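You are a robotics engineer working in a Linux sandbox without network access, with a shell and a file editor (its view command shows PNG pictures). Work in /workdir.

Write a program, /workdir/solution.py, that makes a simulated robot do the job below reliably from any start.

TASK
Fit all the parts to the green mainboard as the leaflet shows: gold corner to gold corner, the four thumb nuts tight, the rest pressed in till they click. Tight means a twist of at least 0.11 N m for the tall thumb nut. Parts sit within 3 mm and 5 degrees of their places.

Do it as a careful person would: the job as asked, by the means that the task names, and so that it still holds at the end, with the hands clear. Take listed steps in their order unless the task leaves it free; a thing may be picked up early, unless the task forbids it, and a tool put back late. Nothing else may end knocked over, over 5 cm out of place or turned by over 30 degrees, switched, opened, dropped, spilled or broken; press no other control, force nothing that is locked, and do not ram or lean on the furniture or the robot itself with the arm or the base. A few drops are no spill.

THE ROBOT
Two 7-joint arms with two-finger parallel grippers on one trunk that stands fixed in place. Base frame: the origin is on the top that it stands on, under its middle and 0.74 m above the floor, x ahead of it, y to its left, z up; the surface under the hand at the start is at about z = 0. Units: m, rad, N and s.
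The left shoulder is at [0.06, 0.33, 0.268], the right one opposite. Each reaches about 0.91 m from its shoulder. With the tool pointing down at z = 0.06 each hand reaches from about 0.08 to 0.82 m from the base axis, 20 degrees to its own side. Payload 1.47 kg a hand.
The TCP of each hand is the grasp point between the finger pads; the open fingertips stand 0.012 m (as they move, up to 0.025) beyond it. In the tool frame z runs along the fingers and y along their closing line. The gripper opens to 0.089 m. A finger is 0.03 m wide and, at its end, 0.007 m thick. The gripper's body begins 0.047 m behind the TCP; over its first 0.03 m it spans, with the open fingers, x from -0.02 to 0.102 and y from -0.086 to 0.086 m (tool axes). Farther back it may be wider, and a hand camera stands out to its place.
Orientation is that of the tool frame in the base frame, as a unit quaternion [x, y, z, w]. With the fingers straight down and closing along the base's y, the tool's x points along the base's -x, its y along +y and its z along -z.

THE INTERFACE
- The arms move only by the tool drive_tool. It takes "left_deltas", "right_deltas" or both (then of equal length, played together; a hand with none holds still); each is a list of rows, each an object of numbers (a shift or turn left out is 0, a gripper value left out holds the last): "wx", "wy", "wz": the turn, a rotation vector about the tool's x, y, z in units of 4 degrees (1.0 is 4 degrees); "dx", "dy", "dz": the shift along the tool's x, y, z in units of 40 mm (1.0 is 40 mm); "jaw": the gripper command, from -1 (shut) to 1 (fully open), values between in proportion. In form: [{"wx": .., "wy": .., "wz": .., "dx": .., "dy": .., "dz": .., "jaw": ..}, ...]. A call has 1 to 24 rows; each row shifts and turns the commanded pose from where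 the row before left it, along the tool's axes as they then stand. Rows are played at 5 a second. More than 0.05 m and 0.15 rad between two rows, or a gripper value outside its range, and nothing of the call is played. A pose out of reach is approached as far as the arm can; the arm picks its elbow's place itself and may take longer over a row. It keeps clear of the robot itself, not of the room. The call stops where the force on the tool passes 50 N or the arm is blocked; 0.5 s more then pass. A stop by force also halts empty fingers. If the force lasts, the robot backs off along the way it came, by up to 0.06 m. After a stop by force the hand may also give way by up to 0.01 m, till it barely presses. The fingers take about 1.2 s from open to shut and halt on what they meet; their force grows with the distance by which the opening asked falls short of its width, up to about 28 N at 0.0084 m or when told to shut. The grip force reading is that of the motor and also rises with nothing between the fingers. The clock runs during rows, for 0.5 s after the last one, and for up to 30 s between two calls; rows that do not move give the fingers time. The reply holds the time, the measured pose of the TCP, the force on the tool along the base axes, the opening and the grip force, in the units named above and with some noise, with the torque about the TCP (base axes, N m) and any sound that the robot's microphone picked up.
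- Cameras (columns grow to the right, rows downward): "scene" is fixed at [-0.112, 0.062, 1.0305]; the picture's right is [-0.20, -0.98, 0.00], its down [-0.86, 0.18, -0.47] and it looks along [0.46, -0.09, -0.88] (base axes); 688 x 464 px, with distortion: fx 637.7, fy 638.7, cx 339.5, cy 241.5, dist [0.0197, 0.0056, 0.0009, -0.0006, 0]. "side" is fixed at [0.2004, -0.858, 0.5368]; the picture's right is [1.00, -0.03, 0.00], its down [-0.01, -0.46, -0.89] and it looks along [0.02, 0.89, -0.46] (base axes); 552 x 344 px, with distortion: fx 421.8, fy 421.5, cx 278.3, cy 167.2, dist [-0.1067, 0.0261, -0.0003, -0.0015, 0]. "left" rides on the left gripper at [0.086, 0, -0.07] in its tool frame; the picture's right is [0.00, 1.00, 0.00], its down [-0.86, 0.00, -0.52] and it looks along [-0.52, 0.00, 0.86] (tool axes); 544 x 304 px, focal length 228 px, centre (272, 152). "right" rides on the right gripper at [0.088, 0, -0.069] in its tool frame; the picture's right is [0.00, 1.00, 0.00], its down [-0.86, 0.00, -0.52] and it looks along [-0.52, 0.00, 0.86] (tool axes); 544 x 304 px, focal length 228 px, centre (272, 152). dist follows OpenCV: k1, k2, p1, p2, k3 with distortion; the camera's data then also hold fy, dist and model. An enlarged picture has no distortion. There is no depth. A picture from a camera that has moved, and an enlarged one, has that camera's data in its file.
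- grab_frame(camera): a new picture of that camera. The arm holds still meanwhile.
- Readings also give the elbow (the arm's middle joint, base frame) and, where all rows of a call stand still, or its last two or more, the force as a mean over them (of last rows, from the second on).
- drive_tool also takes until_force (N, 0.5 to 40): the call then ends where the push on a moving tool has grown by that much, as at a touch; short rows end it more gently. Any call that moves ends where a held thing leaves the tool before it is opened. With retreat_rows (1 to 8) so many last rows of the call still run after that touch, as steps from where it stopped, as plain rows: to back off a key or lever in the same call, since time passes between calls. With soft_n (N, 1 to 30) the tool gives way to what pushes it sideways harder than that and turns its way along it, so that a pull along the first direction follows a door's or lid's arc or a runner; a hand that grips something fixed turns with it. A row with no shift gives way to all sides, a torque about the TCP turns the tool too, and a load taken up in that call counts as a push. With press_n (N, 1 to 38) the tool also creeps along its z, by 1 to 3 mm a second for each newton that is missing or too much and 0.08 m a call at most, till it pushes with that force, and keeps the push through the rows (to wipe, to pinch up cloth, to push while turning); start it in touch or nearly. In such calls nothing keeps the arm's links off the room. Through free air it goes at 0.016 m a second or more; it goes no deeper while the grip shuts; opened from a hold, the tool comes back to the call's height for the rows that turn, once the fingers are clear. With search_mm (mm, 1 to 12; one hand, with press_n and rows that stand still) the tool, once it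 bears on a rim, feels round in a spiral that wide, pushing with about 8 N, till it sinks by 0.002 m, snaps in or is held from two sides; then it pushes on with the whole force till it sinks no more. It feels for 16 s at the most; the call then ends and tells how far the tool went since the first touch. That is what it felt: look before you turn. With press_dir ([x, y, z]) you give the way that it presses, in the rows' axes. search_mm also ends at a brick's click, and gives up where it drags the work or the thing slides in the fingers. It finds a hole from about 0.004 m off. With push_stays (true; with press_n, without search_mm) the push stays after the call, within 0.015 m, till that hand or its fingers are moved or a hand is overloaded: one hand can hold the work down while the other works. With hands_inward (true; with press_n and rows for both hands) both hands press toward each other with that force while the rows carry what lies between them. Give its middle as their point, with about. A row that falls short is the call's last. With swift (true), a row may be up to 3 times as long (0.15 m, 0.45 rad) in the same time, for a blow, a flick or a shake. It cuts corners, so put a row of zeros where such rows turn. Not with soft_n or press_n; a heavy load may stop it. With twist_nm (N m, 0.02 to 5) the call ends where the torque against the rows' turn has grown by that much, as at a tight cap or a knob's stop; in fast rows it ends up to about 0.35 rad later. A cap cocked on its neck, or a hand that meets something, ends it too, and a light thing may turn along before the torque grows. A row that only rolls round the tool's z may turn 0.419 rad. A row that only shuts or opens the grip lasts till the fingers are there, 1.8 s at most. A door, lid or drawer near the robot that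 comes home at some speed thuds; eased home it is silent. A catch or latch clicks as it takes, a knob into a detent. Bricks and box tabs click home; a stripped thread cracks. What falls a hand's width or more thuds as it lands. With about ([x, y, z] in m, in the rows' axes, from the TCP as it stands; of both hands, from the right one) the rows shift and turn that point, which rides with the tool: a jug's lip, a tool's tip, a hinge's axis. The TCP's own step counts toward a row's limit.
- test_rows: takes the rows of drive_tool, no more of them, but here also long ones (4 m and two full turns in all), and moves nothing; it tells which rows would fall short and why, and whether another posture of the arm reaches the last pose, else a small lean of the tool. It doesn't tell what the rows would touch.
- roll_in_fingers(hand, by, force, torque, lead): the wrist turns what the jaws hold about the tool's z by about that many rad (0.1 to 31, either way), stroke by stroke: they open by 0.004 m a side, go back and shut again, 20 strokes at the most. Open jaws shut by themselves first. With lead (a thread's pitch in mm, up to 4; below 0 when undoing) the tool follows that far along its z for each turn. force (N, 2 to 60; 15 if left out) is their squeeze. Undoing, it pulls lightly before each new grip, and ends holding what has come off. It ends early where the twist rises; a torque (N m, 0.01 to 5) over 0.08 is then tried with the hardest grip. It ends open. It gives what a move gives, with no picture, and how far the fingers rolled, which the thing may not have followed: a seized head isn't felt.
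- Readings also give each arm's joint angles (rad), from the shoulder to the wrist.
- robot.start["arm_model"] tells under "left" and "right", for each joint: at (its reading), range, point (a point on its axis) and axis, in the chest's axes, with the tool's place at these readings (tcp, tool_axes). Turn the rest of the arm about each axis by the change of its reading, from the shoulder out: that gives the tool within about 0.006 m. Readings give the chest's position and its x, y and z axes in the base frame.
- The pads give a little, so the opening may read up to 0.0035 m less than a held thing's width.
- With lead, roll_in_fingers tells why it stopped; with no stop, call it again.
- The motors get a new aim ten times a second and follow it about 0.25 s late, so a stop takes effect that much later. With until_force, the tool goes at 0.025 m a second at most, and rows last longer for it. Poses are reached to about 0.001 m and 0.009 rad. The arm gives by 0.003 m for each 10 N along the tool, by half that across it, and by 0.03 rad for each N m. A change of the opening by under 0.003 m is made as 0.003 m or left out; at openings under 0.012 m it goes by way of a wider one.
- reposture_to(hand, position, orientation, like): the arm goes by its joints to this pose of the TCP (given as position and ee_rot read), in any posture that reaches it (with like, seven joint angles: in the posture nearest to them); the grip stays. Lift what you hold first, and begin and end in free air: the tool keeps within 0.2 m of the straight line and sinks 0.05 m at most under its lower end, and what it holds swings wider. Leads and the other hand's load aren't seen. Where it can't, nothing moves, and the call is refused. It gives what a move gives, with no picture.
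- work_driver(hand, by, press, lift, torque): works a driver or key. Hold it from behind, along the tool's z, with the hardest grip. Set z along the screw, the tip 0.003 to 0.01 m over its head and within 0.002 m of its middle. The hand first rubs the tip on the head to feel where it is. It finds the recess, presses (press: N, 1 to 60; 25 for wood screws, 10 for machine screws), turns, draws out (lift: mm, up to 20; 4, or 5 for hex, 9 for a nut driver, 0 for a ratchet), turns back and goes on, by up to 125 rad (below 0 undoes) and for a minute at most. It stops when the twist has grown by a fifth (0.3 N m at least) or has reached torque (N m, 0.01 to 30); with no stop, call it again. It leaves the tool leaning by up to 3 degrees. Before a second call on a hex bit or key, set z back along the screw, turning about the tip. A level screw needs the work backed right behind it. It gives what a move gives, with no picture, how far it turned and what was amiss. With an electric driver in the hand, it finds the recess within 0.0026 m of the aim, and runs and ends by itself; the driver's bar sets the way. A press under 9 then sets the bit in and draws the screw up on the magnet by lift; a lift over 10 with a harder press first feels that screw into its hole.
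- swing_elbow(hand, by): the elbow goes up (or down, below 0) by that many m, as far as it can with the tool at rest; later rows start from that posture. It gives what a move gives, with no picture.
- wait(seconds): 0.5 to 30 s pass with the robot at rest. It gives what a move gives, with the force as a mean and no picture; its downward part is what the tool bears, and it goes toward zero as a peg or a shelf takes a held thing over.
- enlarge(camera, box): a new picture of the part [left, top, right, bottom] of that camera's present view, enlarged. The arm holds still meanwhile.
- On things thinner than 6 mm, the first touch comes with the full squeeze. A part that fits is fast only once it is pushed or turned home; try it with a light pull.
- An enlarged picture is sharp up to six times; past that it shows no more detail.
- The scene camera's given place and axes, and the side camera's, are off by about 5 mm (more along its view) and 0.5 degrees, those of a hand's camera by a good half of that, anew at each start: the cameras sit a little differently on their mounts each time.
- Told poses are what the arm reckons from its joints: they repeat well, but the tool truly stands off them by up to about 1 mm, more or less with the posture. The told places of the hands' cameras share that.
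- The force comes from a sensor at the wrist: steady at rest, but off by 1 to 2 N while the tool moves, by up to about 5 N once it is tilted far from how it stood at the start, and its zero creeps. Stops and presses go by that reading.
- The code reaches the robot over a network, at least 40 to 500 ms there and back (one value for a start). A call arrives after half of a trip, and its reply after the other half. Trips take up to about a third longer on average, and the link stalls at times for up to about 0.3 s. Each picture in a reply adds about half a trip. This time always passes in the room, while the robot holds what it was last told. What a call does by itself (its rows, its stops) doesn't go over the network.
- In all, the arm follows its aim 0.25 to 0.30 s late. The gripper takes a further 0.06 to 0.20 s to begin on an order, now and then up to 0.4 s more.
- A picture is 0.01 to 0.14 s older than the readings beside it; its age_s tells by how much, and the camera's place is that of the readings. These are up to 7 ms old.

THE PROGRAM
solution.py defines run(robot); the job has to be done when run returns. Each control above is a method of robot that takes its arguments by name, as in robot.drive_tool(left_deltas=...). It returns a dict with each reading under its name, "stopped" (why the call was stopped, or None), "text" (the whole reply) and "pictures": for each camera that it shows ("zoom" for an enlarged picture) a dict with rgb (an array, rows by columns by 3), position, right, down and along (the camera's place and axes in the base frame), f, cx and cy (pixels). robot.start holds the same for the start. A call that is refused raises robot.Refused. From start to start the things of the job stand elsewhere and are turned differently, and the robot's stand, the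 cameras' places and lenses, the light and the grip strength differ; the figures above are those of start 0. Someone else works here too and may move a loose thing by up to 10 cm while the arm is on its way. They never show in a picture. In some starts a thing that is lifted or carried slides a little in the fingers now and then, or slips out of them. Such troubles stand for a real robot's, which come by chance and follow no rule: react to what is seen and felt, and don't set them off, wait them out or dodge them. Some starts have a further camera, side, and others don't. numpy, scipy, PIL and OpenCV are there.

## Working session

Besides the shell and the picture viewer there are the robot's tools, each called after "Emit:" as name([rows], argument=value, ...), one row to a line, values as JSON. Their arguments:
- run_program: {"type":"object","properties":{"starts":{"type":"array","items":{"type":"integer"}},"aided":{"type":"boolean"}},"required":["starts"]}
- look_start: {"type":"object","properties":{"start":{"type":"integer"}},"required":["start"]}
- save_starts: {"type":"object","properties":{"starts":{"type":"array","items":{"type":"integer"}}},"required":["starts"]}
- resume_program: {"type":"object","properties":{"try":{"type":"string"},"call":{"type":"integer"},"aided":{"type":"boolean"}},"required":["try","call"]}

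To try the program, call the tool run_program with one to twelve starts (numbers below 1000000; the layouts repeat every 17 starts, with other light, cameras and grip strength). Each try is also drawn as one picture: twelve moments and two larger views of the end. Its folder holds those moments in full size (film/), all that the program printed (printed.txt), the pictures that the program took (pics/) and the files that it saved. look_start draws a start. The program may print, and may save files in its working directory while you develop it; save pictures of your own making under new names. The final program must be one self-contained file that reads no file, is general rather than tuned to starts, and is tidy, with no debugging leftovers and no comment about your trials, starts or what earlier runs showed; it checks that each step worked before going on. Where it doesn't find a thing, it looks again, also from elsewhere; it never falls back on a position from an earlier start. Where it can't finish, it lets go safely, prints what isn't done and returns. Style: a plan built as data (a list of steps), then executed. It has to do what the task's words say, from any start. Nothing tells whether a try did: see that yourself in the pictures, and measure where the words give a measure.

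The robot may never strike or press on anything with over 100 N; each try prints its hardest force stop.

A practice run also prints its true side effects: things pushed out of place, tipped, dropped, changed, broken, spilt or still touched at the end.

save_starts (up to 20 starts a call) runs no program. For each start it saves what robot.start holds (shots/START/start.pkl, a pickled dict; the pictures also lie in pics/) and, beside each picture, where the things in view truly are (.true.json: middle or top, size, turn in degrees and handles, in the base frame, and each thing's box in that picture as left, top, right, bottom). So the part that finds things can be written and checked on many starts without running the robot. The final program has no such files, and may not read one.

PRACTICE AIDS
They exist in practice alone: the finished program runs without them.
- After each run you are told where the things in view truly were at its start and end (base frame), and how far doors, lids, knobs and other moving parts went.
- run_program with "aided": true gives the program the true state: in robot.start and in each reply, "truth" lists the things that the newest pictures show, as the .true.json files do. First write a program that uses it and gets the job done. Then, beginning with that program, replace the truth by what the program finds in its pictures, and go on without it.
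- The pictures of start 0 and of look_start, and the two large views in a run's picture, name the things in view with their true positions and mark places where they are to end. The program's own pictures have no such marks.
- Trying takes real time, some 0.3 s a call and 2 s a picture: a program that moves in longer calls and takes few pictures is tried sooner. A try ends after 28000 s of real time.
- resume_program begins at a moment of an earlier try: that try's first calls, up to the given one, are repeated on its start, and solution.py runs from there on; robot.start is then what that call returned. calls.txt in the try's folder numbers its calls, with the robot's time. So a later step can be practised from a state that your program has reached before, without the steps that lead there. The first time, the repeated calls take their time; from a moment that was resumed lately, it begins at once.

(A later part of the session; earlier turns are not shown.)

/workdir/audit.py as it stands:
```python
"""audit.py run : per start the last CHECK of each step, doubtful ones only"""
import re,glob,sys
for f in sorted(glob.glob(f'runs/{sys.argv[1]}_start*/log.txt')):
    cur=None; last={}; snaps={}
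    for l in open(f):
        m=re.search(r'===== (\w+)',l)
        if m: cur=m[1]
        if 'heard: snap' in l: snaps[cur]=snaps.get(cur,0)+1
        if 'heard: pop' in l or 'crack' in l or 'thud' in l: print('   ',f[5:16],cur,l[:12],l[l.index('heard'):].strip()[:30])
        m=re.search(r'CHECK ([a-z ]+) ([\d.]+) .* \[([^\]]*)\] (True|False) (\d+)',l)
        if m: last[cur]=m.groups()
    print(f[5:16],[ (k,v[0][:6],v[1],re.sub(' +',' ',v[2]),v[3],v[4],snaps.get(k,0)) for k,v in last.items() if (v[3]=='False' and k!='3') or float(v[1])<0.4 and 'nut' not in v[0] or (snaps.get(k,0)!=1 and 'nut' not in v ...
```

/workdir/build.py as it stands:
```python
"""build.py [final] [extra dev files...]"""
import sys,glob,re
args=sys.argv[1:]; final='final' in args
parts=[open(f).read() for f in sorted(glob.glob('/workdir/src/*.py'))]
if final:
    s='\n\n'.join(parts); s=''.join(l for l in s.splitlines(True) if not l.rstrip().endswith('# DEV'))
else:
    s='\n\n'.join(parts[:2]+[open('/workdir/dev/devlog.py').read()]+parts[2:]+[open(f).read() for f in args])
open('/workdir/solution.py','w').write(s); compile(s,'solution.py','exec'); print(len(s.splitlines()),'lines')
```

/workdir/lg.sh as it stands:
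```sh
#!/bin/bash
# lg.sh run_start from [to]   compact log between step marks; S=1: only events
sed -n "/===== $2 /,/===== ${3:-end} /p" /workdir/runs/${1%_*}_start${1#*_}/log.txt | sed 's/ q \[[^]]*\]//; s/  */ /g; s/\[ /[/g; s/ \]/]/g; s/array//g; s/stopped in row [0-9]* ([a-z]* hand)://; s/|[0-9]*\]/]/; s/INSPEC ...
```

Emit:
run_program(starts=[100,101,102,103,104,105,106,107,108,109])

```text
start 100: the program ran to its end; ended at 2508 s after 997 calls; force stops 0; side effects: none; picture: runs/025_start100/film.png
truly, at the start (base frame, m): copper heat sink middle [0.265, -0.088, 0.027], turned -90.0 degrees; new processor middle [0.24, 0.399, 0.024], turned -90.0 degrees; tall thumb nut middle [0.161, -0.068, 0.009], turned 16.0 degrees; tall thumb nut middle [0.179, -0.117, 0.01], turned -152.0 degrees; tall thumb nut middle [0.185, -0.224, 0.009], turned 119.0 degrees; tall thumb nut middle [0.183, -0.161, 0.01], turned 171.0 degrees; red memory stick middle [0.272, 0.272, 0.028], turned -90.0 degrees; red memory stick middle [0.272, 0.3, 0.028], turned -90.0 degrees; red memory stick middle [0.272, 0.328, 0.028], turned -90.0 degrees; red memory stick middle [0.272, 0.356, 0.028], turned -90.0 degrees; graphics card middle [0.373, 0.34, 0.047], turned -90.0 degrees; network card middle [0.439, 0.408, 0.02], turned 123.0 degrees; narrow heat sink middle [0.336, -0.104, 0.016], turned -57.0 degrees; blue heat sink middle [0.34, -0.192, 0.02], turned 35.0 degrees; boot module middle [0.405, -0.064, 0.031], turned -90.0 degrees; security module middle [0.437, -0.177, 0.015], turned -111.0 degrees
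truly, at the end (base frame, m): copper heat sink middle [0.278, 0.079, 0.051], turned -90.0 degrees; tall thumb nut middle [0.308, 0.112, 0.064], turned -156.0 degrees; tall thumb nut middle [0.308, 0.044, 0.064], turned -94.0 degrees; tall thumb nut middle [0.25, 0.112, 0.064], turned -49.0 degrees; tall thumb nut middle [0.25, 0.044, 0.064], turned 94.0 degrees; red memory stick middle [0.281, 0.142, 0.045], turned -90.0 degrees; red memory stick middle [0.282, 0.19, 0.045], turned -90.0 degrees; red memory stick middle [0.282, 0.214, 0.045], turned -90.0 degrees; red memory stick middle [0.281, 0.166, 0.045], turned -90.0 degrees; graphics card middle [0.35, 0.06, 0.064], turned -90.0 degrees; network card middle [0.388, 0.027, 0.059], turned -90.0 degrees; narrow heat sink middle [0.22, 0.079, 0.04], turned -89.0 degrees; blue heat sink middle [0.385, 0.16, 0.039], turned -90.0 degrees; boot module middle [0.375, 0.209, 0.048], turned -89.0 degrees; security module middle [0.416, 0.058, 0.044], turned -89.0 degrees; licence key middle [0.413, 0.104, 0.052], turned -91.0 degrees
setback: the thumb nut slipped out of the fingers
setback: the security module had to be moved to a place with more room
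all parts are fitted

start 101: the program ran to its end; ended at 2497 s after 1034 calls; force stops 0; side effects: none; picture: runs/025_start101/film.png
truly, at the start (base frame, m): copper heat sink middle [0.265, -0.188, 0.027], turned -90.0 degrees; new processor middle [0.24, 0.299, 0.024], turned -90.0 degrees; tall thumb nut middle [0.143, -0.135, 0.009], turned -108.0 degrees; tall thumb nut middle [0.146, -0.18, 0.009], turned -152.0 degrees; tall thumb nut middle [0.157, -0.24, 0.009], turned -45.0 degrees; tall thumb nut middle [0.199, -0.174, 0.02], turned 115.0 degrees; red memory stick middle [0.272, 0.172, 0.028], turned -90.0 degrees; red memory stick middle [0.272, 0.2, 0.028], turned -90.0 degrees; red memory stick middle [0.272, 0.228, 0.028], turned -90.0 degrees; red memory stick middle [0.272, 0.256, 0.028], turned -90.0 degrees; graphics card middle [0.373, 0.24, 0.047], turned -90.0 degrees; network card middle [0.421, 0.236, 0.042], turned -90.0 degrees; narrow heat sink middle [0.351, -0.225, 0.016], turned 127.0 degrees; blue heat sink middle [0.451, -0.167, 0.018], turned -67.0 degrees; boot module middle [0.405, -0.164, 0.031], turned -90.0 degrees; security module middle [0.428, -0.295, 0.015], turned 174.0 degrees
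truly, at the end (base frame, m): copper heat sink middle [0.281, -0.021, 0.051], turned -90.0 degrees; tall thumb nut middle [0.252, 0.013, 0.064], turned 38.0 degrees; tall thumb nut middle [0.31, 0.013, 0.064], turned 5.0 degrees; tall thumb nut middle [0.309, -0.055, 0.064], turned -51.0 degrees; tall thumb nut middle [0.251, -0.055, 0.064], turned -148.0 degrees; red memory stick middle [0.283, 0.115, 0.045], turned -90.0 degrees; red memory stick middle [0.283, 0.091, 0.045], turned -90.0 degrees; red memory stick middle [0.283, 0.067, 0.045], turned -90.0 degrees; red memory stick middle [0.283, 0.043, 0.045], turned -90.0 degrees; graphics card middle [0.351, -0.04, 0.064], turned -90.0 degrees; network card middle [0.389, -0.073, 0.059], turned -90.0 degrees; narrow heat sink middle [0.221, -0.021, 0.04], turned -90.0 degrees; blue heat sink middle [0.387, 0.061, 0.039], turned 90.0 degrees; boot module middle [0.377, 0.11, 0.049], turned -89.0 degrees; security module middle [0.417, -0.041, 0.044], turned -87.0 degrees; licence key middle [0.415, 0.004, 0.052], turned -89.0 degrees
setback: the fingers did not get round the security module
setback: the fingers did not get round the security module
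setback: the fingers did not get round the security module
setback: the fingers did not get round the security module
setback: the security module had to be moved to a place with more room
setback: the security module does not go in
setback: the beeper has been put down, to be taken anew
all parts are fitted

start 102: the program ran to its end; ended at 2547 s after 1077 calls; force stops 0; side effects: none; picture: runs/025_start102/film.png
truly, at the start (base frame, m): copper heat sink middle [0.164, -0.264, 0.017], turned 95.0 degrees; new processor middle [0.24, 0.299, 0.024], turned -90.0 degrees; tall thumb nut middle [0.271, -0.314, 0.015], turned -42.0 degrees; tall thumb nut middle [0.203, -0.19, 0.02], turned 176.0 degrees; tall thumb nut middle [0.163, -0.057, 0.009], turned -141.0 degrees; tall thumb nut middle [0.251, -0.204, 0.02], turned 10.0 degrees; red memory stick middle [0.272, 0.172, 0.028], turned -90.0 degrees; red memory stick middle [0.272, 0.2, 0.028], turned -90.0 degrees; red memory stick middle [0.272, 0.228, 0.028], turned -90.0 degrees; red memory stick middle [0.272, 0.256, 0.028], turned -90.0 degrees; graphics card middle [0.373, 0.24, 0.047], turned -90.0 degrees; network card middle [0.448, 0.299, 0.02], turned 5.0 degrees; narrow heat sink middle [0.333, -0.175, 0.016], turned -13.0 degrees; blue heat sink middle [0.345, -0.264, 0.02], turned -90.0 degrees; boot module middle [0.405, -0.164, 0.031], turned -90.0 degrees; security module middle [0.438, -0.245, 0.015], turned 121.0 degrees
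truly, at the end (base frame, m): copper heat sink middle [0.279, -0.022, 0.051], turned 90.0 degrees; tall thumb nut middle [0.309, -0.056, 0.064], turned -144.0 degrees; tall thumb nut middle [0.309, 0.012, 0.064], turned -82.0 degrees; tall thumb nut middle [0.251, -0.055, 0.064], turned -143.0 degrees; tall thumb nut middle [0.251, 0.013, 0.064], turned 131.0 degrees; red memory stick middle [0.283, 0.115, 0.045], turned -90.0 degrees; red memory stick middle [0.282, 0.091, 0.045], turned -90.0 degrees; red memory stick middle [0.282, 0.067, 0.045], turned -90.0 degrees; red memory stick middle [0.282, 0.043, 0.045], turned -90.0 degrees; graphics card middle [0.35, -0.04, 0.064], turned -90.0 degrees; network card middle [0.389, -0.073, 0.059], turned -90.0 degrees; narrow heat sink middle [0.221, -0.021, 0.04], turned -90.0 degrees; blue heat sink middle [0.386, 0.06, 0.039], turned -90.0 degrees; boot module middle [0.376, 0.109, 0.048], turned 91.0 degrees; security module middle [0.417, -0.042, 0.044], turned -89.0 degrees; licence key middle [0.414, 0.004, 0.052], turned -90.0 degrees
setback: the security module has been put down, to be taken anew
setback: the security module does not go in
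setback: the network card has been put down, to be taken anew
setback: the network card has been put down, to be taken anew
all parts are fitted

start 103: the program ran to its end; ended at 2624 s after 969 calls; force stops 0; side effects: none; picture: runs/025_start103/film.png
truly, at the start (base frame, m): copper heat sink middle [0.265, -0.088, 0.027], turned -90.0 degrees; new processor middle [0.24, 0.399, 0.024], turned -90.0 degrees; tall thumb nut middle [0.167, -0.025, 0.009], turned -179.0 degrees; tall thumb nut middle [0.147, -0.152, 0.01], turned -8.0 degrees; tall thumb nut middle [0.153, -0.199, 0.009], turned 102.0 degrees; tall thumb nut middle [0.181, -0.095, 0.009], turned 68.0 degrees; red memory stick middle [0.272, 0.272, 0.028], turned -90.0 degrees; red memory stick middle [0.272, 0.3, 0.028], turned -90.0 degrees; red memory stick middle [0.272, 0.328, 0.028], turned -90.0 degrees; red memory stick middle [0.272, 0.356, 0.028], turned -90.0 degrees; graphics card middle [0.373, 0.34, 0.047], turned -90.0 degrees; network card middle [0.435, 0.412, 0.02], turned 112.0 degrees; narrow heat sink middle [0.34, -0.069, 0.016], turned -77.0 degrees; blue heat sink middle [0.345, -0.164, 0.02], turned -90.0 degrees; boot module middle [0.405, -0.064, 0.031], turned -90.0 degrees; security module middle [0.44, -0.07, 0.015], turned -14.0 degrees
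truly, at the end (base frame, m): copper heat sink middle [0.279, 0.079, 0.051], turned -90.0 degrees; tall thumb nut middle [0.251, 0.113, 0.064], turned 26.0 degrees; tall thumb nut middle [0.309, 0.045, 0.064], turned -91.0 degrees; tall thumb nut middle [0.309, 0.113, 0.064], turned -150.0 degrees; tall thumb nut middle [0.251, 0.045, 0.064], turned 109.0 degrees; red memory stick middle [0.282, 0.143, 0.045], turned -90.0 degrees; red memory stick middle [0.282, 0.167, 0.045], turned -90.0 degrees; red memory stick middle [0.282, 0.191, 0.045], turned -90.0 degrees; red memory stick middle [0.282, 0.215, 0.045], turned -90.0 degrees; graphics card middle [0.351, 0.06, 0.064], turned -90.0 degrees; network card middle [0.389, 0.027, 0.059], turned -90.0 degrees; narrow heat sink middle [0.221, 0.079, 0.04], turned -90.0 degrees; blue heat sink middle [0.386, 0.16, 0.039], turned -90.0 degrees; boot module middle [0.376, 0.209, 0.048], turned -89.0 degrees; security module middle [0.417, 0.058, 0.044], turned 90.0 degrees; licence key middle [0.414, 0.104, 0.052], turned -90.0 degrees
setback: the network card has been put down, to be taken anew
all parts are fitted

start 104: the program ran to its end; ended at 2648 s after 982 calls; force stops 0; side effects: none; picture: runs/025_start104/film.png
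truly, at the start (base frame, m): copper heat sink middle [0.215, -0.138, 0.027], turned -90.0 degrees; new processor middle [0.19, 0.349, 0.024], turned -90.0 degrees; tall thumb nut middle [0.097, -0.117, 0.009], turned -67.0 degrees; tall thumb nut middle [0.258, -0.253, 0.02], turned 160.0 degrees; tall thumb nut middle [0.215, -0.245, 0.02], turned 165.0 degrees; tall thumb nut middle [0.112, -0.155, 0.009], turned 63.0 degrees; red memory stick middle [0.222, 0.222, 0.028], turned -90.0 degrees; red memory stick middle [0.222, 0.25, 0.028], turned -90.0 degrees; red memory stick middle [0.222, 0.278, 0.028], turned -90.0 degrees; red memory stick middle [0.222, 0.306, 0.028], turned -90.0 degrees; graphics card middle [0.323, 0.29, 0.047], turned -90.0 degrees; network card middle [0.398, 0.349, 0.02], turned -64.0 degrees; narrow heat sink middle [0.295, -0.134, 0.021], turned -90.0 degrees; blue heat sink middle [0.405, -0.216, 0.017], turned -30.0 degrees; boot module middle [0.355, -0.114, 0.031], turned -90.0 degrees; security module middle [0.326, -0.194, 0.015], turned -80.0 degrees
truly, at the end (base frame, m): copper heat sink middle [0.23, 0.027, 0.051], turned -90.0 degrees; tall thumb nut middle [0.259, 0.062, 0.064], turned -174.0 degrees; tall thumb nut middle [0.259, -0.006, 0.064], turned -39.0 degrees; tall thumb nut middle [0.201, 0.061, 0.064], turned 30.0 degrees; tall thumb nut middle [0.201, -0.007, 0.064], turned -156.0 degrees; red memory stick middle [0.232, 0.092, 0.045], turned -90.0 degrees; red memory stick middle [0.232, 0.14, 0.045], turned -90.0 degrees; red memory stick middle [0.232, 0.116, 0.045], turned -90.0 degrees; red memory stick middle [0.232, 0.164, 0.045], turned -90.0 degrees; graphics card middle [0.301, 0.009,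 0.064], turned -90.0 degrees; network card middle [0.339, -0.023, 0.059], turned -90.0 degrees; narrow heat sink middle [0.171, 0.027, 0.04], turned -90.0 degrees; blue heat sink middle [0.336, 0.11, 0.039], turned -90.0 degrees; boot module middle [0.325, 0.159, 0.048], turned -91.0 degrees; security module middle [0.367, 0.008, 0.044], turned -90.0 degrees; licence key middle [0.364, 0.053, 0.052], turned -91.0 degrees
setback: the security module has been put down, to be taken anew
all parts are fitted

start 105: the program ran to its end; ended at 2813 s after 1057 calls; force stops 0; side effects: none; picture: runs/025_start105/film.png
truly, at the start (base frame, m): copper heat sink middle [0.209, -0.158, 0.027], turned 89.0 degrees; new processor middle [0.19, 0.349, 0.024], turned -90.0 degrees; tall thumb nut middle [0.102, 0.01, 0.009], turned -118.0 degrees; tall thumb nut middle [0.121, -0.111, 0.009], turned -116.0 degrees; tall thumb nut middle [0.118, -0.074, 0.01], turned -129.0 degrees; tall thumb nut middle [0.234, -0.28, 0.013], turned -107.0 degrees; red memory stick middle [0.222, 0.222, 0.028], turned -90.0 degrees; red memory stick middle [0.222, 0.25, 0.028], turned -90.0 degrees; red memory stick middle [0.222, 0.278, 0.028], turned -90.0 degrees; red memory stick middle [0.222, 0.306, 0.028], turned -90.0 degrees; graphics card middle [0.324, 0.29, 0.047], turned -90.0 degrees; network card middle [0.371, 0.286, 0.042], turned -90.0 degrees; narrow heat sink middle [0.295, -0.134, 0.021], turned -90.0 degrees; blue heat sink middle [0.293, -0.23, 0.02], turned -115.0 degrees; boot module middle [0.355, -0.114, 0.031], turned -90.0 degrees; security module middle [0.322, -0.162, 0.015], turned 104.0 degrees
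truly, at the end (base frame, m): copper heat sink middle [0.229, 0.029, 0.051], turned 90.0 degrees; new processor middle [0.23, 0.029, 0.034], turned -90.0 degrees; tall thumb nut middle [0.201, 0.063, 0.064], turned 32.0 degrees; tall thumb nut middle [0.259, -0.005, 0.064], turned -155.0 degrees; tall thumb nut middle [0.201, -0.005, 0.064], turned 112.0 degrees; tall thumb nut middle [0.259, 0.063, 0.064], turned 114.0 degrees; red memory stick middle [0.232, 0.093, 0.045], turned -90.0 degrees; red memory stick middle [0.232, 0.117, 0.045], turned -90.0 degrees; red memory stick middle [0.232, 0.141, 0.045], turned -90.0 degrees; red memory stick middle [0.232, 0.165, 0.045], turned -90.0 degrees; graphics card middle [0.3, 0.011, 0.064], turned -90.0 degrees; network card middle [0.339, -0.022, 0.059], turned -90.0 degrees; narrow heat sink middle [0.171, 0.029, 0.04], turned -90.0 degrees; blue heat sink middle [0.336, 0.111, 0.039], turned -90.0 degrees; boot module middle [0.325, 0.16, 0.048], turned -91.0 degrees; security module middle [0.367, 0.009, 0.044], turned -90.0 degrees
setback: the thumb nut had to be moved to a place with more room
setback: the part has turned in the fingers
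setback: the beeper is not where it was seen
setback: the beeper has been put down, to be taken anew
all parts are fitted

start 106: the program ran to its end; ended at 2384 s after 976 calls; force stops 0; side effects: none; picture: runs/025_start106/film.png
truly, at the start (base frame, m): copper heat sink middle [0.265, -0.088, 0.027], turned -90.0 degrees; new processor middle [0.24, 0.399, 0.024], turned -90.0 degrees; tall thumb nut middle [0.172, -0.133, 0.009], turned 35.0 degrees; tall thumb nut middle [0.161, -0.235, 0.009], turned -146.0 degrees; tall thumb nut middle [0.149, -0.002, 0.009], turned 23.0 degrees; tall thumb nut middle [0.15, -0.083, 0.009], turned -9.0 degrees; red memory stick middle [0.272, 0.272, 0.028], turned -90.0 degrees; red memory stick middle [0.272, 0.3, 0.028], turned -90.0 degrees; red memory stick middle [0.272, 0.328, 0.028], turned -90.0 degrees; red memory stick middle [0.272, 0.356, 0.028], turned -90.0 degrees; graphics card middle [0.373, 0.34, 0.047], turned -90.0 degrees; network card middle [0.421, 0.336, 0.042], turned -90.0 degrees; narrow heat sink middle [0.374, -0.084, 0.016], turned -94.0 degrees; blue heat sink middle [0.458, -0.134, 0.016], turned 25.0 degrees; boot module middle [0.405, -0.064, 0.031], turned -90.0 degrees; security module middle [0.452, -0.084, 0.012], turned 118.0 degrees
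truly, at the end (base frame, m): copper heat sink middle [0.28, 0.078, 0.051], turned -90.0 degrees; new processor middle [0.28, 0.078, 0.034], turned -90.0 degrees; tall thumb nut middle [0.251, 0.044, 0.064], turned -75.0 degrees; tall thumb nut middle [0.251, 0.112, 0.064], turned 17.0 degrees; tall thumb nut middle [0.309, 0.112, 0.064], turned 114.0 degrees; tall thumb nut middle [0.309, 0.044, 0.064], turned -86.0 degrees; red memory stick middle [0.282, 0.142, 0.045], turned -90.0 degrees; red memory stick middle [0.282, 0.166, 0.045], turned -90.0 degrees; red memory stick middle [0.282, 0.19, 0.045], turned -90.0 degrees; red memory stick middle [0.282, 0.214, 0.045], turned -90.0 degrees; graphics card middle [0.35, 0.059, 0.064], turned -90.0 degrees; network card middle [0.389, 0.026, 0.059], turned -90.0 degrees; narrow heat sink middle [0.221, 0.078, 0.04], turned -90.0 degrees; blue heat sink middle [0.386, 0.16, 0.039], turned 90.0 degrees; boot module middle [0.375, 0.209, 0.048], turned -91.0 degrees; security module middle [0.417, 0.058, 0.044], turned -88.0 degrees
setback: no room for the right hand to come near
setback: no room for the right hand to come near
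setback: the beeper slipped out of the fingers
all parts are fitted

start 107: the program ran to its end; ended at 3138 s after 1285 calls; force stops 0; side effects: none; picture: runs/025_start107/film.png
truly, at the start (base frame, m): copper heat sink middle [0.215, -0.138, 0.027], turned -90.0 degrees; new processor middle [0.19, 0.349, 0.024], turned -90.0 degrees; tall thumb nut middle [0.135, -0.128, 0.013], turned 148.0 degrees; tall thumb nut middle [0.117, -0.242, 0.009], turned -2.0 degrees; tall thumb nut middle [0.195, -0.229, 0.02], turned -147.0 degrees; tall thumb nut middle [0.125, -0.194, 0.009], turned 49.0 degrees; red memory stick middle [0.222, 0.222, 0.028], turned -90.0 degrees; red memory stick middle [0.222, 0.25, 0.028], turned -90.0 degrees; red memory stick middle [0.222, 0.278, 0.028], turned -90.0 degrees; red memory stick middle [0.222, 0.306, 0.028], turned -90.0 degrees; graphics card middle [0.323, 0.29, 0.047], turned -90.0 degrees; network card middle [0.371, 0.286, 0.042], turned -90.0 degrees; narrow heat sink middle [0.3, -0.216, 0.016], turned 63.0 degrees; blue heat sink middle [0.405, -0.2, 0.017], turned -50.0 degrees; boot module middle [0.355, -0.114, 0.031], turned -90.0 degrees; security module middle [0.326, -0.108, 0.015], turned -159.0 degrees
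truly, at the end (base frame, m): copper heat sink middle [0.23, 0.028, 0.051], turned -90.0 degrees; new processor middle [0.23, 0.028, 0.034], turned -90.0 degrees; tall thumb nut middle [0.259, 0.062, 0.064], turned 88.0 degrees; tall thumb nut middle [0.259, -0.006, 0.064], turned -169.0 degrees; tall thumb nut middle [0.201, 0.062, 0.064], turned -130.0 degrees; tall thumb nut middle [0.201, -0.006, 0.064], turned 27.0 degrees; red memory stick middle [0.232, 0.092, 0.045], turned -90.0 degrees; red memory stick middle [0.232, 0.116, 0.045], turned -90.0 degrees; red memory stick middle [0.232, 0.164, 0.045], turned -90.0 degrees; red memory stick middle [0.232, 0.14, 0.045], turned -90.0 degrees; graphics card middle [0.3, 0.01, 0.064], turned -90.0 degrees; network card middle [0.339, -0.023, 0.059], turned -90.0 degrees; narrow heat sink middle [0.171, 0.028, 0.04], turned -90.0 degrees; blue heat sink middle [0.336, 0.11, 0.039], turned -90.0 degrees; boot module middle [0.326, 0.159, 0.048], turned 89.0 degrees; security module middle [0.367, 0.008, 0.044], turned -88.0 degrees
setback: the blue heat sink is no longer as it was seen
setback: the part has turned in the fingers
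setback: the narrow heat sink has been put down, to be taken anew
setback: the thumb nut has been put down, to be taken anew
setback: the security module has been put down, to be taken anew
setback: the beeper has been put down, to be taken anew
setback: the beeper slipped out of the fingers
setback: the beeper slipped out of the fingers
setback: the part has turned in the fingers
setback: the part has turned in the fingers
all parts are fitted

start 108: the program ran to its end; ended at 3316 s after 1425 calls; force stops 0; side effects: none; picture: runs/025_start108/film.png
truly, at the start (base frame, m): copper heat sink middle [0.101, -0.19, 0.017], turned 48.0 degrees; new processor middle [0.19, 0.349, 0.024], turned -90.0 degrees; tall thumb nut middle [0.217, -0.164, 0.02], turned 169.0 degrees; tall thumb nut middle [0.21, -0.283, 0.009], turned -178.0 degrees; tall thumb nut middle [0.095, -0.023, 0.009], turned 51.0 degrees; tall thumb nut middle [0.193, -0.108, 0.02], turned -133.0 degrees; red memory stick middle [0.222, 0.222, 0.028], turned -90.0 degrees; red memory stick middle [0.222, 0.25, 0.028], turned -90.0 degrees; red memory stick middle [0.222, 0.278, 0.028], turned -90.0 degrees; red memory stick middle [0.222, 0.306, 0.028], turned -90.0 degrees; graphics card middle [0.323, 0.29, 0.047], turned -90.0 degrees; network card middle [0.371, 0.286, 0.042], turned -90.0 degrees; narrow heat sink middle [0.295, -0.134, 0.021], turned -90.0 degrees; blue heat sink middle [0.295, -0.214, 0.02], turned -90.0 degrees; boot module middle [0.355, -0.114, 0.031], turned -90.0 degrees; security module middle [0.407, -0.223, 0.011], turned 61.0 degrees
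truly, at the end (base frame, m): copper heat sink middle [0.23, 0.029, 0.051], turned -90.0 degrees; tall thumb nut middle [0.202, 0.062, 0.064], turned -3.0 degrees; tall thumb nut middle [0.26, 0.062, 0.064], turned 129.0 degrees; tall thumb nut middle [0.202, -0.006, 0.064], turned 86.0 degrees; tall thumb nut middle [0.26, -0.006, 0.064], turned -8.0 degrees; red memory stick middle [0.232, 0.092, 0.045], turned -90.0 degrees; red memory stick middle [0.232, 0.116, 0.045], turned -90.0 degrees; red memory stick middle [0.232, 0.14, 0.045], turned -90.0 degrees; red memory stick middle [0.232, 0.164, 0.045], turned -90.0 degrees; graphics card middle [0.301, 0.01, 0.064], turned -90.0 degrees; network card middle [0.34, -0.023, 0.059], turned -90.0 degrees; narrow heat sink middle [0.172, 0.028, 0.04], turned -90.0 degrees; blue heat sink middle [0.336, 0.111, 0.039], turned 90.0 degrees; boot module middle [0.327, 0.159, 0.048], turned -91.0 degrees; security module middle [0.368, 0.009, 0.044], turned -90.0 degrees; licence key middle [0.365, 0.054, 0.052], turned -92.0 degrees
setback: the right arm has taken another posture than planned
setback: the thumb nut is not where it was seen
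setback: the thumb nut is not where it was seen
setback: the thumb nut is not where it was seen
setback: the fingers cannot get at the thumb nut
setback: the beeper has been put down, to be taken anew
setback: the graphics card slipped out of the fingers
setback: the graphics card is not where it was seen
setback: the fingers did not get round the graphics card
setback: the fingers did not get round the graphics card
setback: the fingers did not get round the graphics card
setback: the fingers did not get round the graphics card
setback: the fingers did not get round the graphics card
setback: the fingers did not get round the graphics card
setback: the network card is not where it was seen
setback: the network card had to be moved to a place with more room
setback: the graphics card is not where it was seen
all parts are fitted

start 109: the program ran to its end; ended at 2514 s after 1040 calls; force stops 0; side effects: none; picture: runs/025_start109/film.png
truly, at the start (base frame, m): copper heat sink middle [0.265, -0.088, 0.027], turned -90.0 degrees; new processor middle [0.24, 0.399, 0.024], turned -90.0 degrees; tall thumb nut middle [0.248, -0.233, 0.013], turned -122.0 degrees; tall thumb nut middle [0.163, -0.12, 0.009], turned 128.0 degrees; tall thumb nut middle [0.192, -0.232, 0.009], turned -171.0 degrees; tall thumb nut middle [0.168, -0.015, 0.009], turned 133.0 degrees; red memory stick middle [0.272, 0.272, 0.028], turned -90.0 degrees; red memory stick middle [0.272, 0.3, 0.028], turned -90.0 degrees; red memory stick middle [0.272, 0.328, 0.028], turned -90.0 degrees; red memory stick middle [0.272, 0.356, 0.028], turned -90.0 degrees; graphics card middle [0.373, 0.34, 0.047], turned -90.0 degrees; network card middle [0.421, 0.336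, 0.042], turned -90.0 degrees; narrow heat sink middle [0.359, -0.12, 0.016], turned 31.0 degrees; blue heat sink middle [0.456, -0.099, 0.015], turned 90.0 degrees; boot module middle [0.405, -0.064, 0.031], turned -90.0 degrees; security module middle [0.372, -0.196, 0.015], turned -65.0 degrees
truly, at the end (base frame, m): copper heat sink middle [0.28, 0.079, 0.051], turned -90.0 degrees; new processor middle [0.281, 0.078, 0.034], turned -90.0 degrees; tall thumb nut middle [0.252, 0.112, 0.064], turned -2.0 degrees; tall thumb nut middle [0.31, 0.044, 0.064], turned -143.0 degrees; tall thumb nut middle [0.252, 0.044, 0.064], turned -178.0 degrees; tall thumb nut middle [0.31, 0.112, 0.064], turned -172.0 degrees; red memory stick middle [0.283, 0.142, 0.045], turned -90.0 degrees; red memory stick middle [0.283, 0.166, 0.045], turned -90.0 degrees; red memory stick middle [0.283, 0.19, 0.045], turned -90.0 degrees; red memory stick middle [0.283, 0.214, 0.045], turned -90.0 degrees; graphics card middle [0.351, 0.06, 0.064], turned -90.0 degrees; network card middle [0.39, 0.027, 0.059], turned -90.0 degrees; narrow heat sink middle [0.222, 0.078, 0.04], turned 90.0 degrees; blue heat sink middle [0.387, 0.16, 0.039], turned 90.0 degrees; boot module middle [0.377, 0.209, 0.049], turned -91.0 degrees; security module middle [0.418, 0.059, 0.045], turned 88.0 degrees
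setback: the security module does not go in
setback: the beeper has been put down, to be taken anew
all parts are fitted
```

```bash
cd /workdir; python audit.py 025 2>&1 | cut -c1-200 | tail -25; for d in runs/025_start*; do echo $d snaps $(grep -a -c "snap" $d/log.txt) pops $(grep -a -c "heard.*pop" $d/log.txt) tight $(grep -a -c "torque asked" $d/log.txt) thud $(grep -a -c "thud" $d/log.txt) crack $(grep -a -c "crack" $d/log.txt); done; ls runs/025_start100/film | tr '\n' ' '
```

```text
025_start10 [] steps 18
025_start10 [] steps 18
025_start10 [] steps 18
025_start10 [] steps 18
025_start10 [] steps 18
025_start10 [] steps 18
    025_start10 14 [2063|257]   heard: thud
025_start10 [] steps 18
    025_start10 14 [2667|419]   heard: thud
025_start10 [] steps 18
025_start10 [] steps 18
025_start10 [] steps 18
runs/025_start100 snaps 13 pops 0 tight 8 thud 0 crack 0
runs/025_start101 snaps 13 pops 0 tight 8 thud 0 crack 0
runs/025_start102 snaps 13 pops 0 tight 8 thud 0 crack 0
runs/025_start103 snaps 13 pops 0 tight 8 thud 0 crack 0
runs/025_start104 snaps 13 pops 0 tight 8 thud 0 crack 0
runs/025_start105 snaps 13 pops 0 tight 8 thud 0 crack 0
runs/025_start106 snaps 13 pops 0 tight 8 thud 1 crack 0
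runs/025_start107 snaps 13 pops 0 tight 8 thud 1 crack 0
runs/025_start108 snaps 13 pops 0 tight 8 thud 0 crack 0
runs/025_start109 snaps 13 pops 0 tight 8 thud 0 crack 0
00_0s.png 01_53s.png 02_131s.png 03_186s.png 04_292s.png 05_454s.png 06_765s.png 07_1032s.png 08_1369s.png 09_1672s.png 10_2058s.png 11_2508s.png 
```

View /workdir/runs/025_start108/film.png

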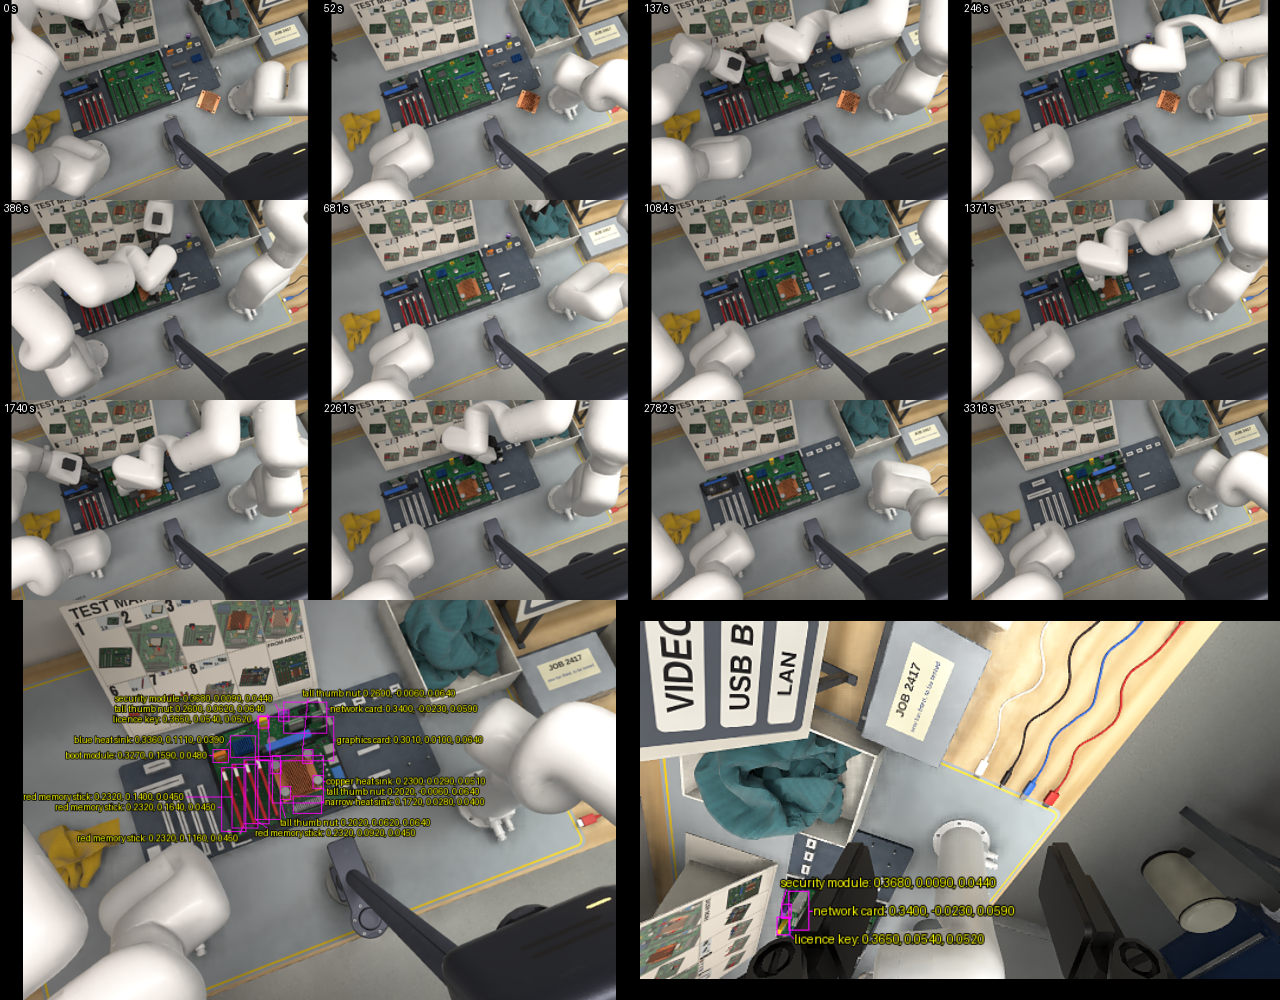

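```bash
cd /workdir; W=125 ./lg.sh 025_108 16 17 | grep -a -e PICK -e "PIN graphics" -e SETB -e TOUCH -e CONFIRM -e "left the" | head -44; W=125 ./lg.sh 025_101 12 13 | grep -a -e PICK -e "PIN sec" -e SETB -e TOUCH | head -22
```

```text
[2428] PIN graphics card -> 0.56 [-243.7 50.4 13.3] r[0.3 -0.2 0.1]
[2435] PIN graphics card -> 0.52 [-243.6 50 12.8] r[0.2 -0.2 0.1]
[2435] PICK left c1.5 ['Site', 'Site'] tilt 0/0 15.0 [27.0, 24.0] [1.5 0 46.6]
[2450] CONFIRM 0.61 [0.64 0.94 0.86] [0.2 -0.53 -0.02]
[2460]  l [-188.1 77 174.6] F [-0.6 -0.4 0] w0.0 stopped (left hand): the held thing left the tool 
[2460] SETBACK the graphics card slipped out of the fingers 287
[2471] PIN graphics card -> 0.21 [-232.4 140.5 18.7] r[3.3 -114.6 134]
[2477] PIN graphics card -> 0.12 [-235.9 58.1 21.4] r[-38.7 0.2 -0.1]
[2477] SETBACK the graphics card is not where it was seen 292
[2538] PIN graphics card -> 0.18 [-239.4 50.2 24.7] r[-90.3 -4.8 -3.4]
[2543] PIN graphics card -> 0.43 [-234.8 58.1 20.6] r[-38.2 -0.1 -0.2]
[2543] PICK left c3.2 ['Site', 'Site'] tilt 47/30 15.0 [27.0, 24.0] [7.5 0 46.6]
[2557] CONFIRM 0.56 [0.58 0.95 0.89] [0.03 0.49 -0.01]
[2560]  l [-248.4 110.5 85.3] F [-0.6 -0.4 -0.4] w28.1  TOUCH 
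[2563] SETBACK the fingers did not get round the graphics card 312
[2571] PIN graphics card -> 0.54 [-236.2 54.5 22] r[-40.8 0.1 0.2]
[2577] PIN graphics card -> 0.52 [-236.1 53.7 21.8] r[-41.5 -0 0.3]
[2577] PICK left c3.7 ['Site', 'Site'] tilt 50/30 15.0 [27.0, 24.0] [7.5 0 46.6]
[2585] CONFIRM 0.52 [0.54 0.93 0.87] [0.04 0.72 -0.27]
[2588]  l [-250.6 108.7 84.5] F [-0.8 -0.2 0.8] w28.4  TOUCH 
[2592] SETBACK the fingers did not get round the graphics card 316
[2598] PIN graphics card -> 0.27 [-236.5 50.2 24.4] r[-45 -0.3 0.4]
[2605] PIN graphics card -> 0.47 [-236.6 49.6 19.8] r[-37.4 -1.7 0.8]
[2605] PICK left c2.7 ['Site', 'Site'] tilt 38/0 15.0 [27.0, 24.0] [1.5 0 46.6]
[2618] CONFIRM 0.60 [0.62 0.93 0.85] [0.51 -0.28 -0.09]
[2622]  l [-237.7 101.6 85.9] F [0.1 0 1.1] w27.3  TOUCH 
[2624] SETBACK the fingers did not get round the graphics card 320
[2631] PIN graphics card -> 0.52 [-236.5 49.8 20.5] r[-37.4 -1.5 0.4]
[2636] PIN graphics card -> 0.51 [-236.2 49.5 20.4] r[-37.7 -1.7 0.4]
[2636] PICK left c3.0 ['Site', 'Site'] tilt 38/0 15.0 [27.0, 24.0] [1.5 0 46.6]
[2644] CONFIRM 0.57 [0.59 0.94 0.85] [0.33 0.13 -0.08]
[2648]  l [-237 101.5 87.4] F [-0.1 -0.1 2.8] w27.5  TOUCH 
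[2651] SETBACK the fingers did not get round the graphics card 324
[2657] PIN graphics card -> 0.53 [-237.1 48.5 21.7] r[-48.4 -0.3 0.3]
[2664] PIN graphics card -> 0.53 [-237 48.4 21.5] r[-48.5 -0.3 0.2]
[2673] PIN graphics card -> 0.49 [-236.9 48.6 21.2] r[-48.3 -0.4 0]
[2673] PICK left c6.0 ['Site', 'Site'] tilt 55/30 15.0 [27.0, 24.0] [7.5 0 46.6]
[2687] CONFIRM 0.40 [0.44 0.84 0.89] [0.22 -0.13 0.04]
[2690]  l [-253.4 114.5 79.9] F [0.5 0.3 1.4] w27.3  TOUCH 
[2693] SETBACK the fingers did not get round the graphics card 329
[2700] PIN graphics card -> 0.52 [-236.7 48.4 21.7] r[-47.8 0.4 0.3]
[2707] PIN graphics card -> 0.53 [-236.4 48.2 21.5] r[-48 -0 0.1]
[2716] PIN graphics card -> 0.49 [-236.5 48.5 21.1] r[-47.5 -0.1 0.2]
[2716] PICK left c4.9 ['Site', 'Site'] tilt 54/30 15.0 [27.0, 24.0] [7.5 0 46.6]
[1729] PIN security module -> 0.71 [319.5 105.9 15.2] r[66.1 -73 -74.1]
[1733] PIN security module -> 0.67 [319.6 106.1 15.4] r[66.7 -73.2 -73.6]
[1733] PICK right c20.2 ['Site'] tilt 0/90 23.28124071334839 [27.28124071334839] [-4.49 1 40.13]
[1750]  r [279.8 114.9 74.3] F [-0.9 0 0.7] w26.8  TOUCH 
[1753] SETBACK the fingers did not get round the security module 178
[1762] PIN security module -> 0.70 [319.4 106 15.3] r[66.1 -73.7 -73.4]
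[1766] PIN security module -> 0.67 [319.4 106 15.3] r[66.1 -73.3 -73.9]
[1766] PICK right c19.4 ['Site'] tilt 1/90 23.28124071334839 [27.28124071334839] [-4.49 -0 40.13]
[1775]  r [280.2 115.5 73.8] F [-1 -0.1 0.7] w26.8  TOUCH 
[1778] SETBACK the fingers did not get round the security module 182
[1787] PIN security module -> 0.71 [319.6 106.1 14.8] r[66.6 -73 -74]
[1791] PIN security module -> 0.66 [319.8 106.2 15] r[66.7 -72.6 -74.3]
[1791] PICK right c23.0 ['Site'] tilt 1/90 23.28124071334839 [27.28124071334839] [-4.49 -0 40.13]
[1801]  r [281.8 115.1 73.8] F [-0.8 -0.3 0.9] w26.8  TOUCH 
[1804] SETBACK the fingers did not get round the security module 186
[1814] PIN security module -> 0.72 [319.4 106 15] r[66.5 -73.4 -73.9]
[1818] PIN security module -> 0.69 [319.6 106.1 15.1] r[67.7 -73 -74.5]
[1818] PICK right c22.8 ['Site'] tilt 2/90 23.28124071334839 [27.28124071334839] [-4.49 1 40.13]
[1828]  r [279.8 113.2 74.9] F [-0.7 -0.3 0.7] w26.8  TOUCH 
[1830] SETBACK the fingers did not get round the security module 190
[1839] PIN security module -> 0.71 [319.3 105.9 15] r[64.9 -72.5 -74.6]
[1842] PIN security module -> 0.65 [319.5 105.9 15] r[65.3 -72.4 -74.7]
```

```bash
cd /workdir && python build.py final && python t_unused.py; wc -l solution.py; grep -n -i -E "DEV|say\(|start [0-9]|trial|earlier run|truth|pickle|open\(" solution.py | head -30; cp solution.py final_026.py
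```

```text
2889 lines
unused ['_', '__init__', 'run']
undefined []
reach {'hand', 'G', 'opening'}
arm {'hand'}
2889 solution.py
```

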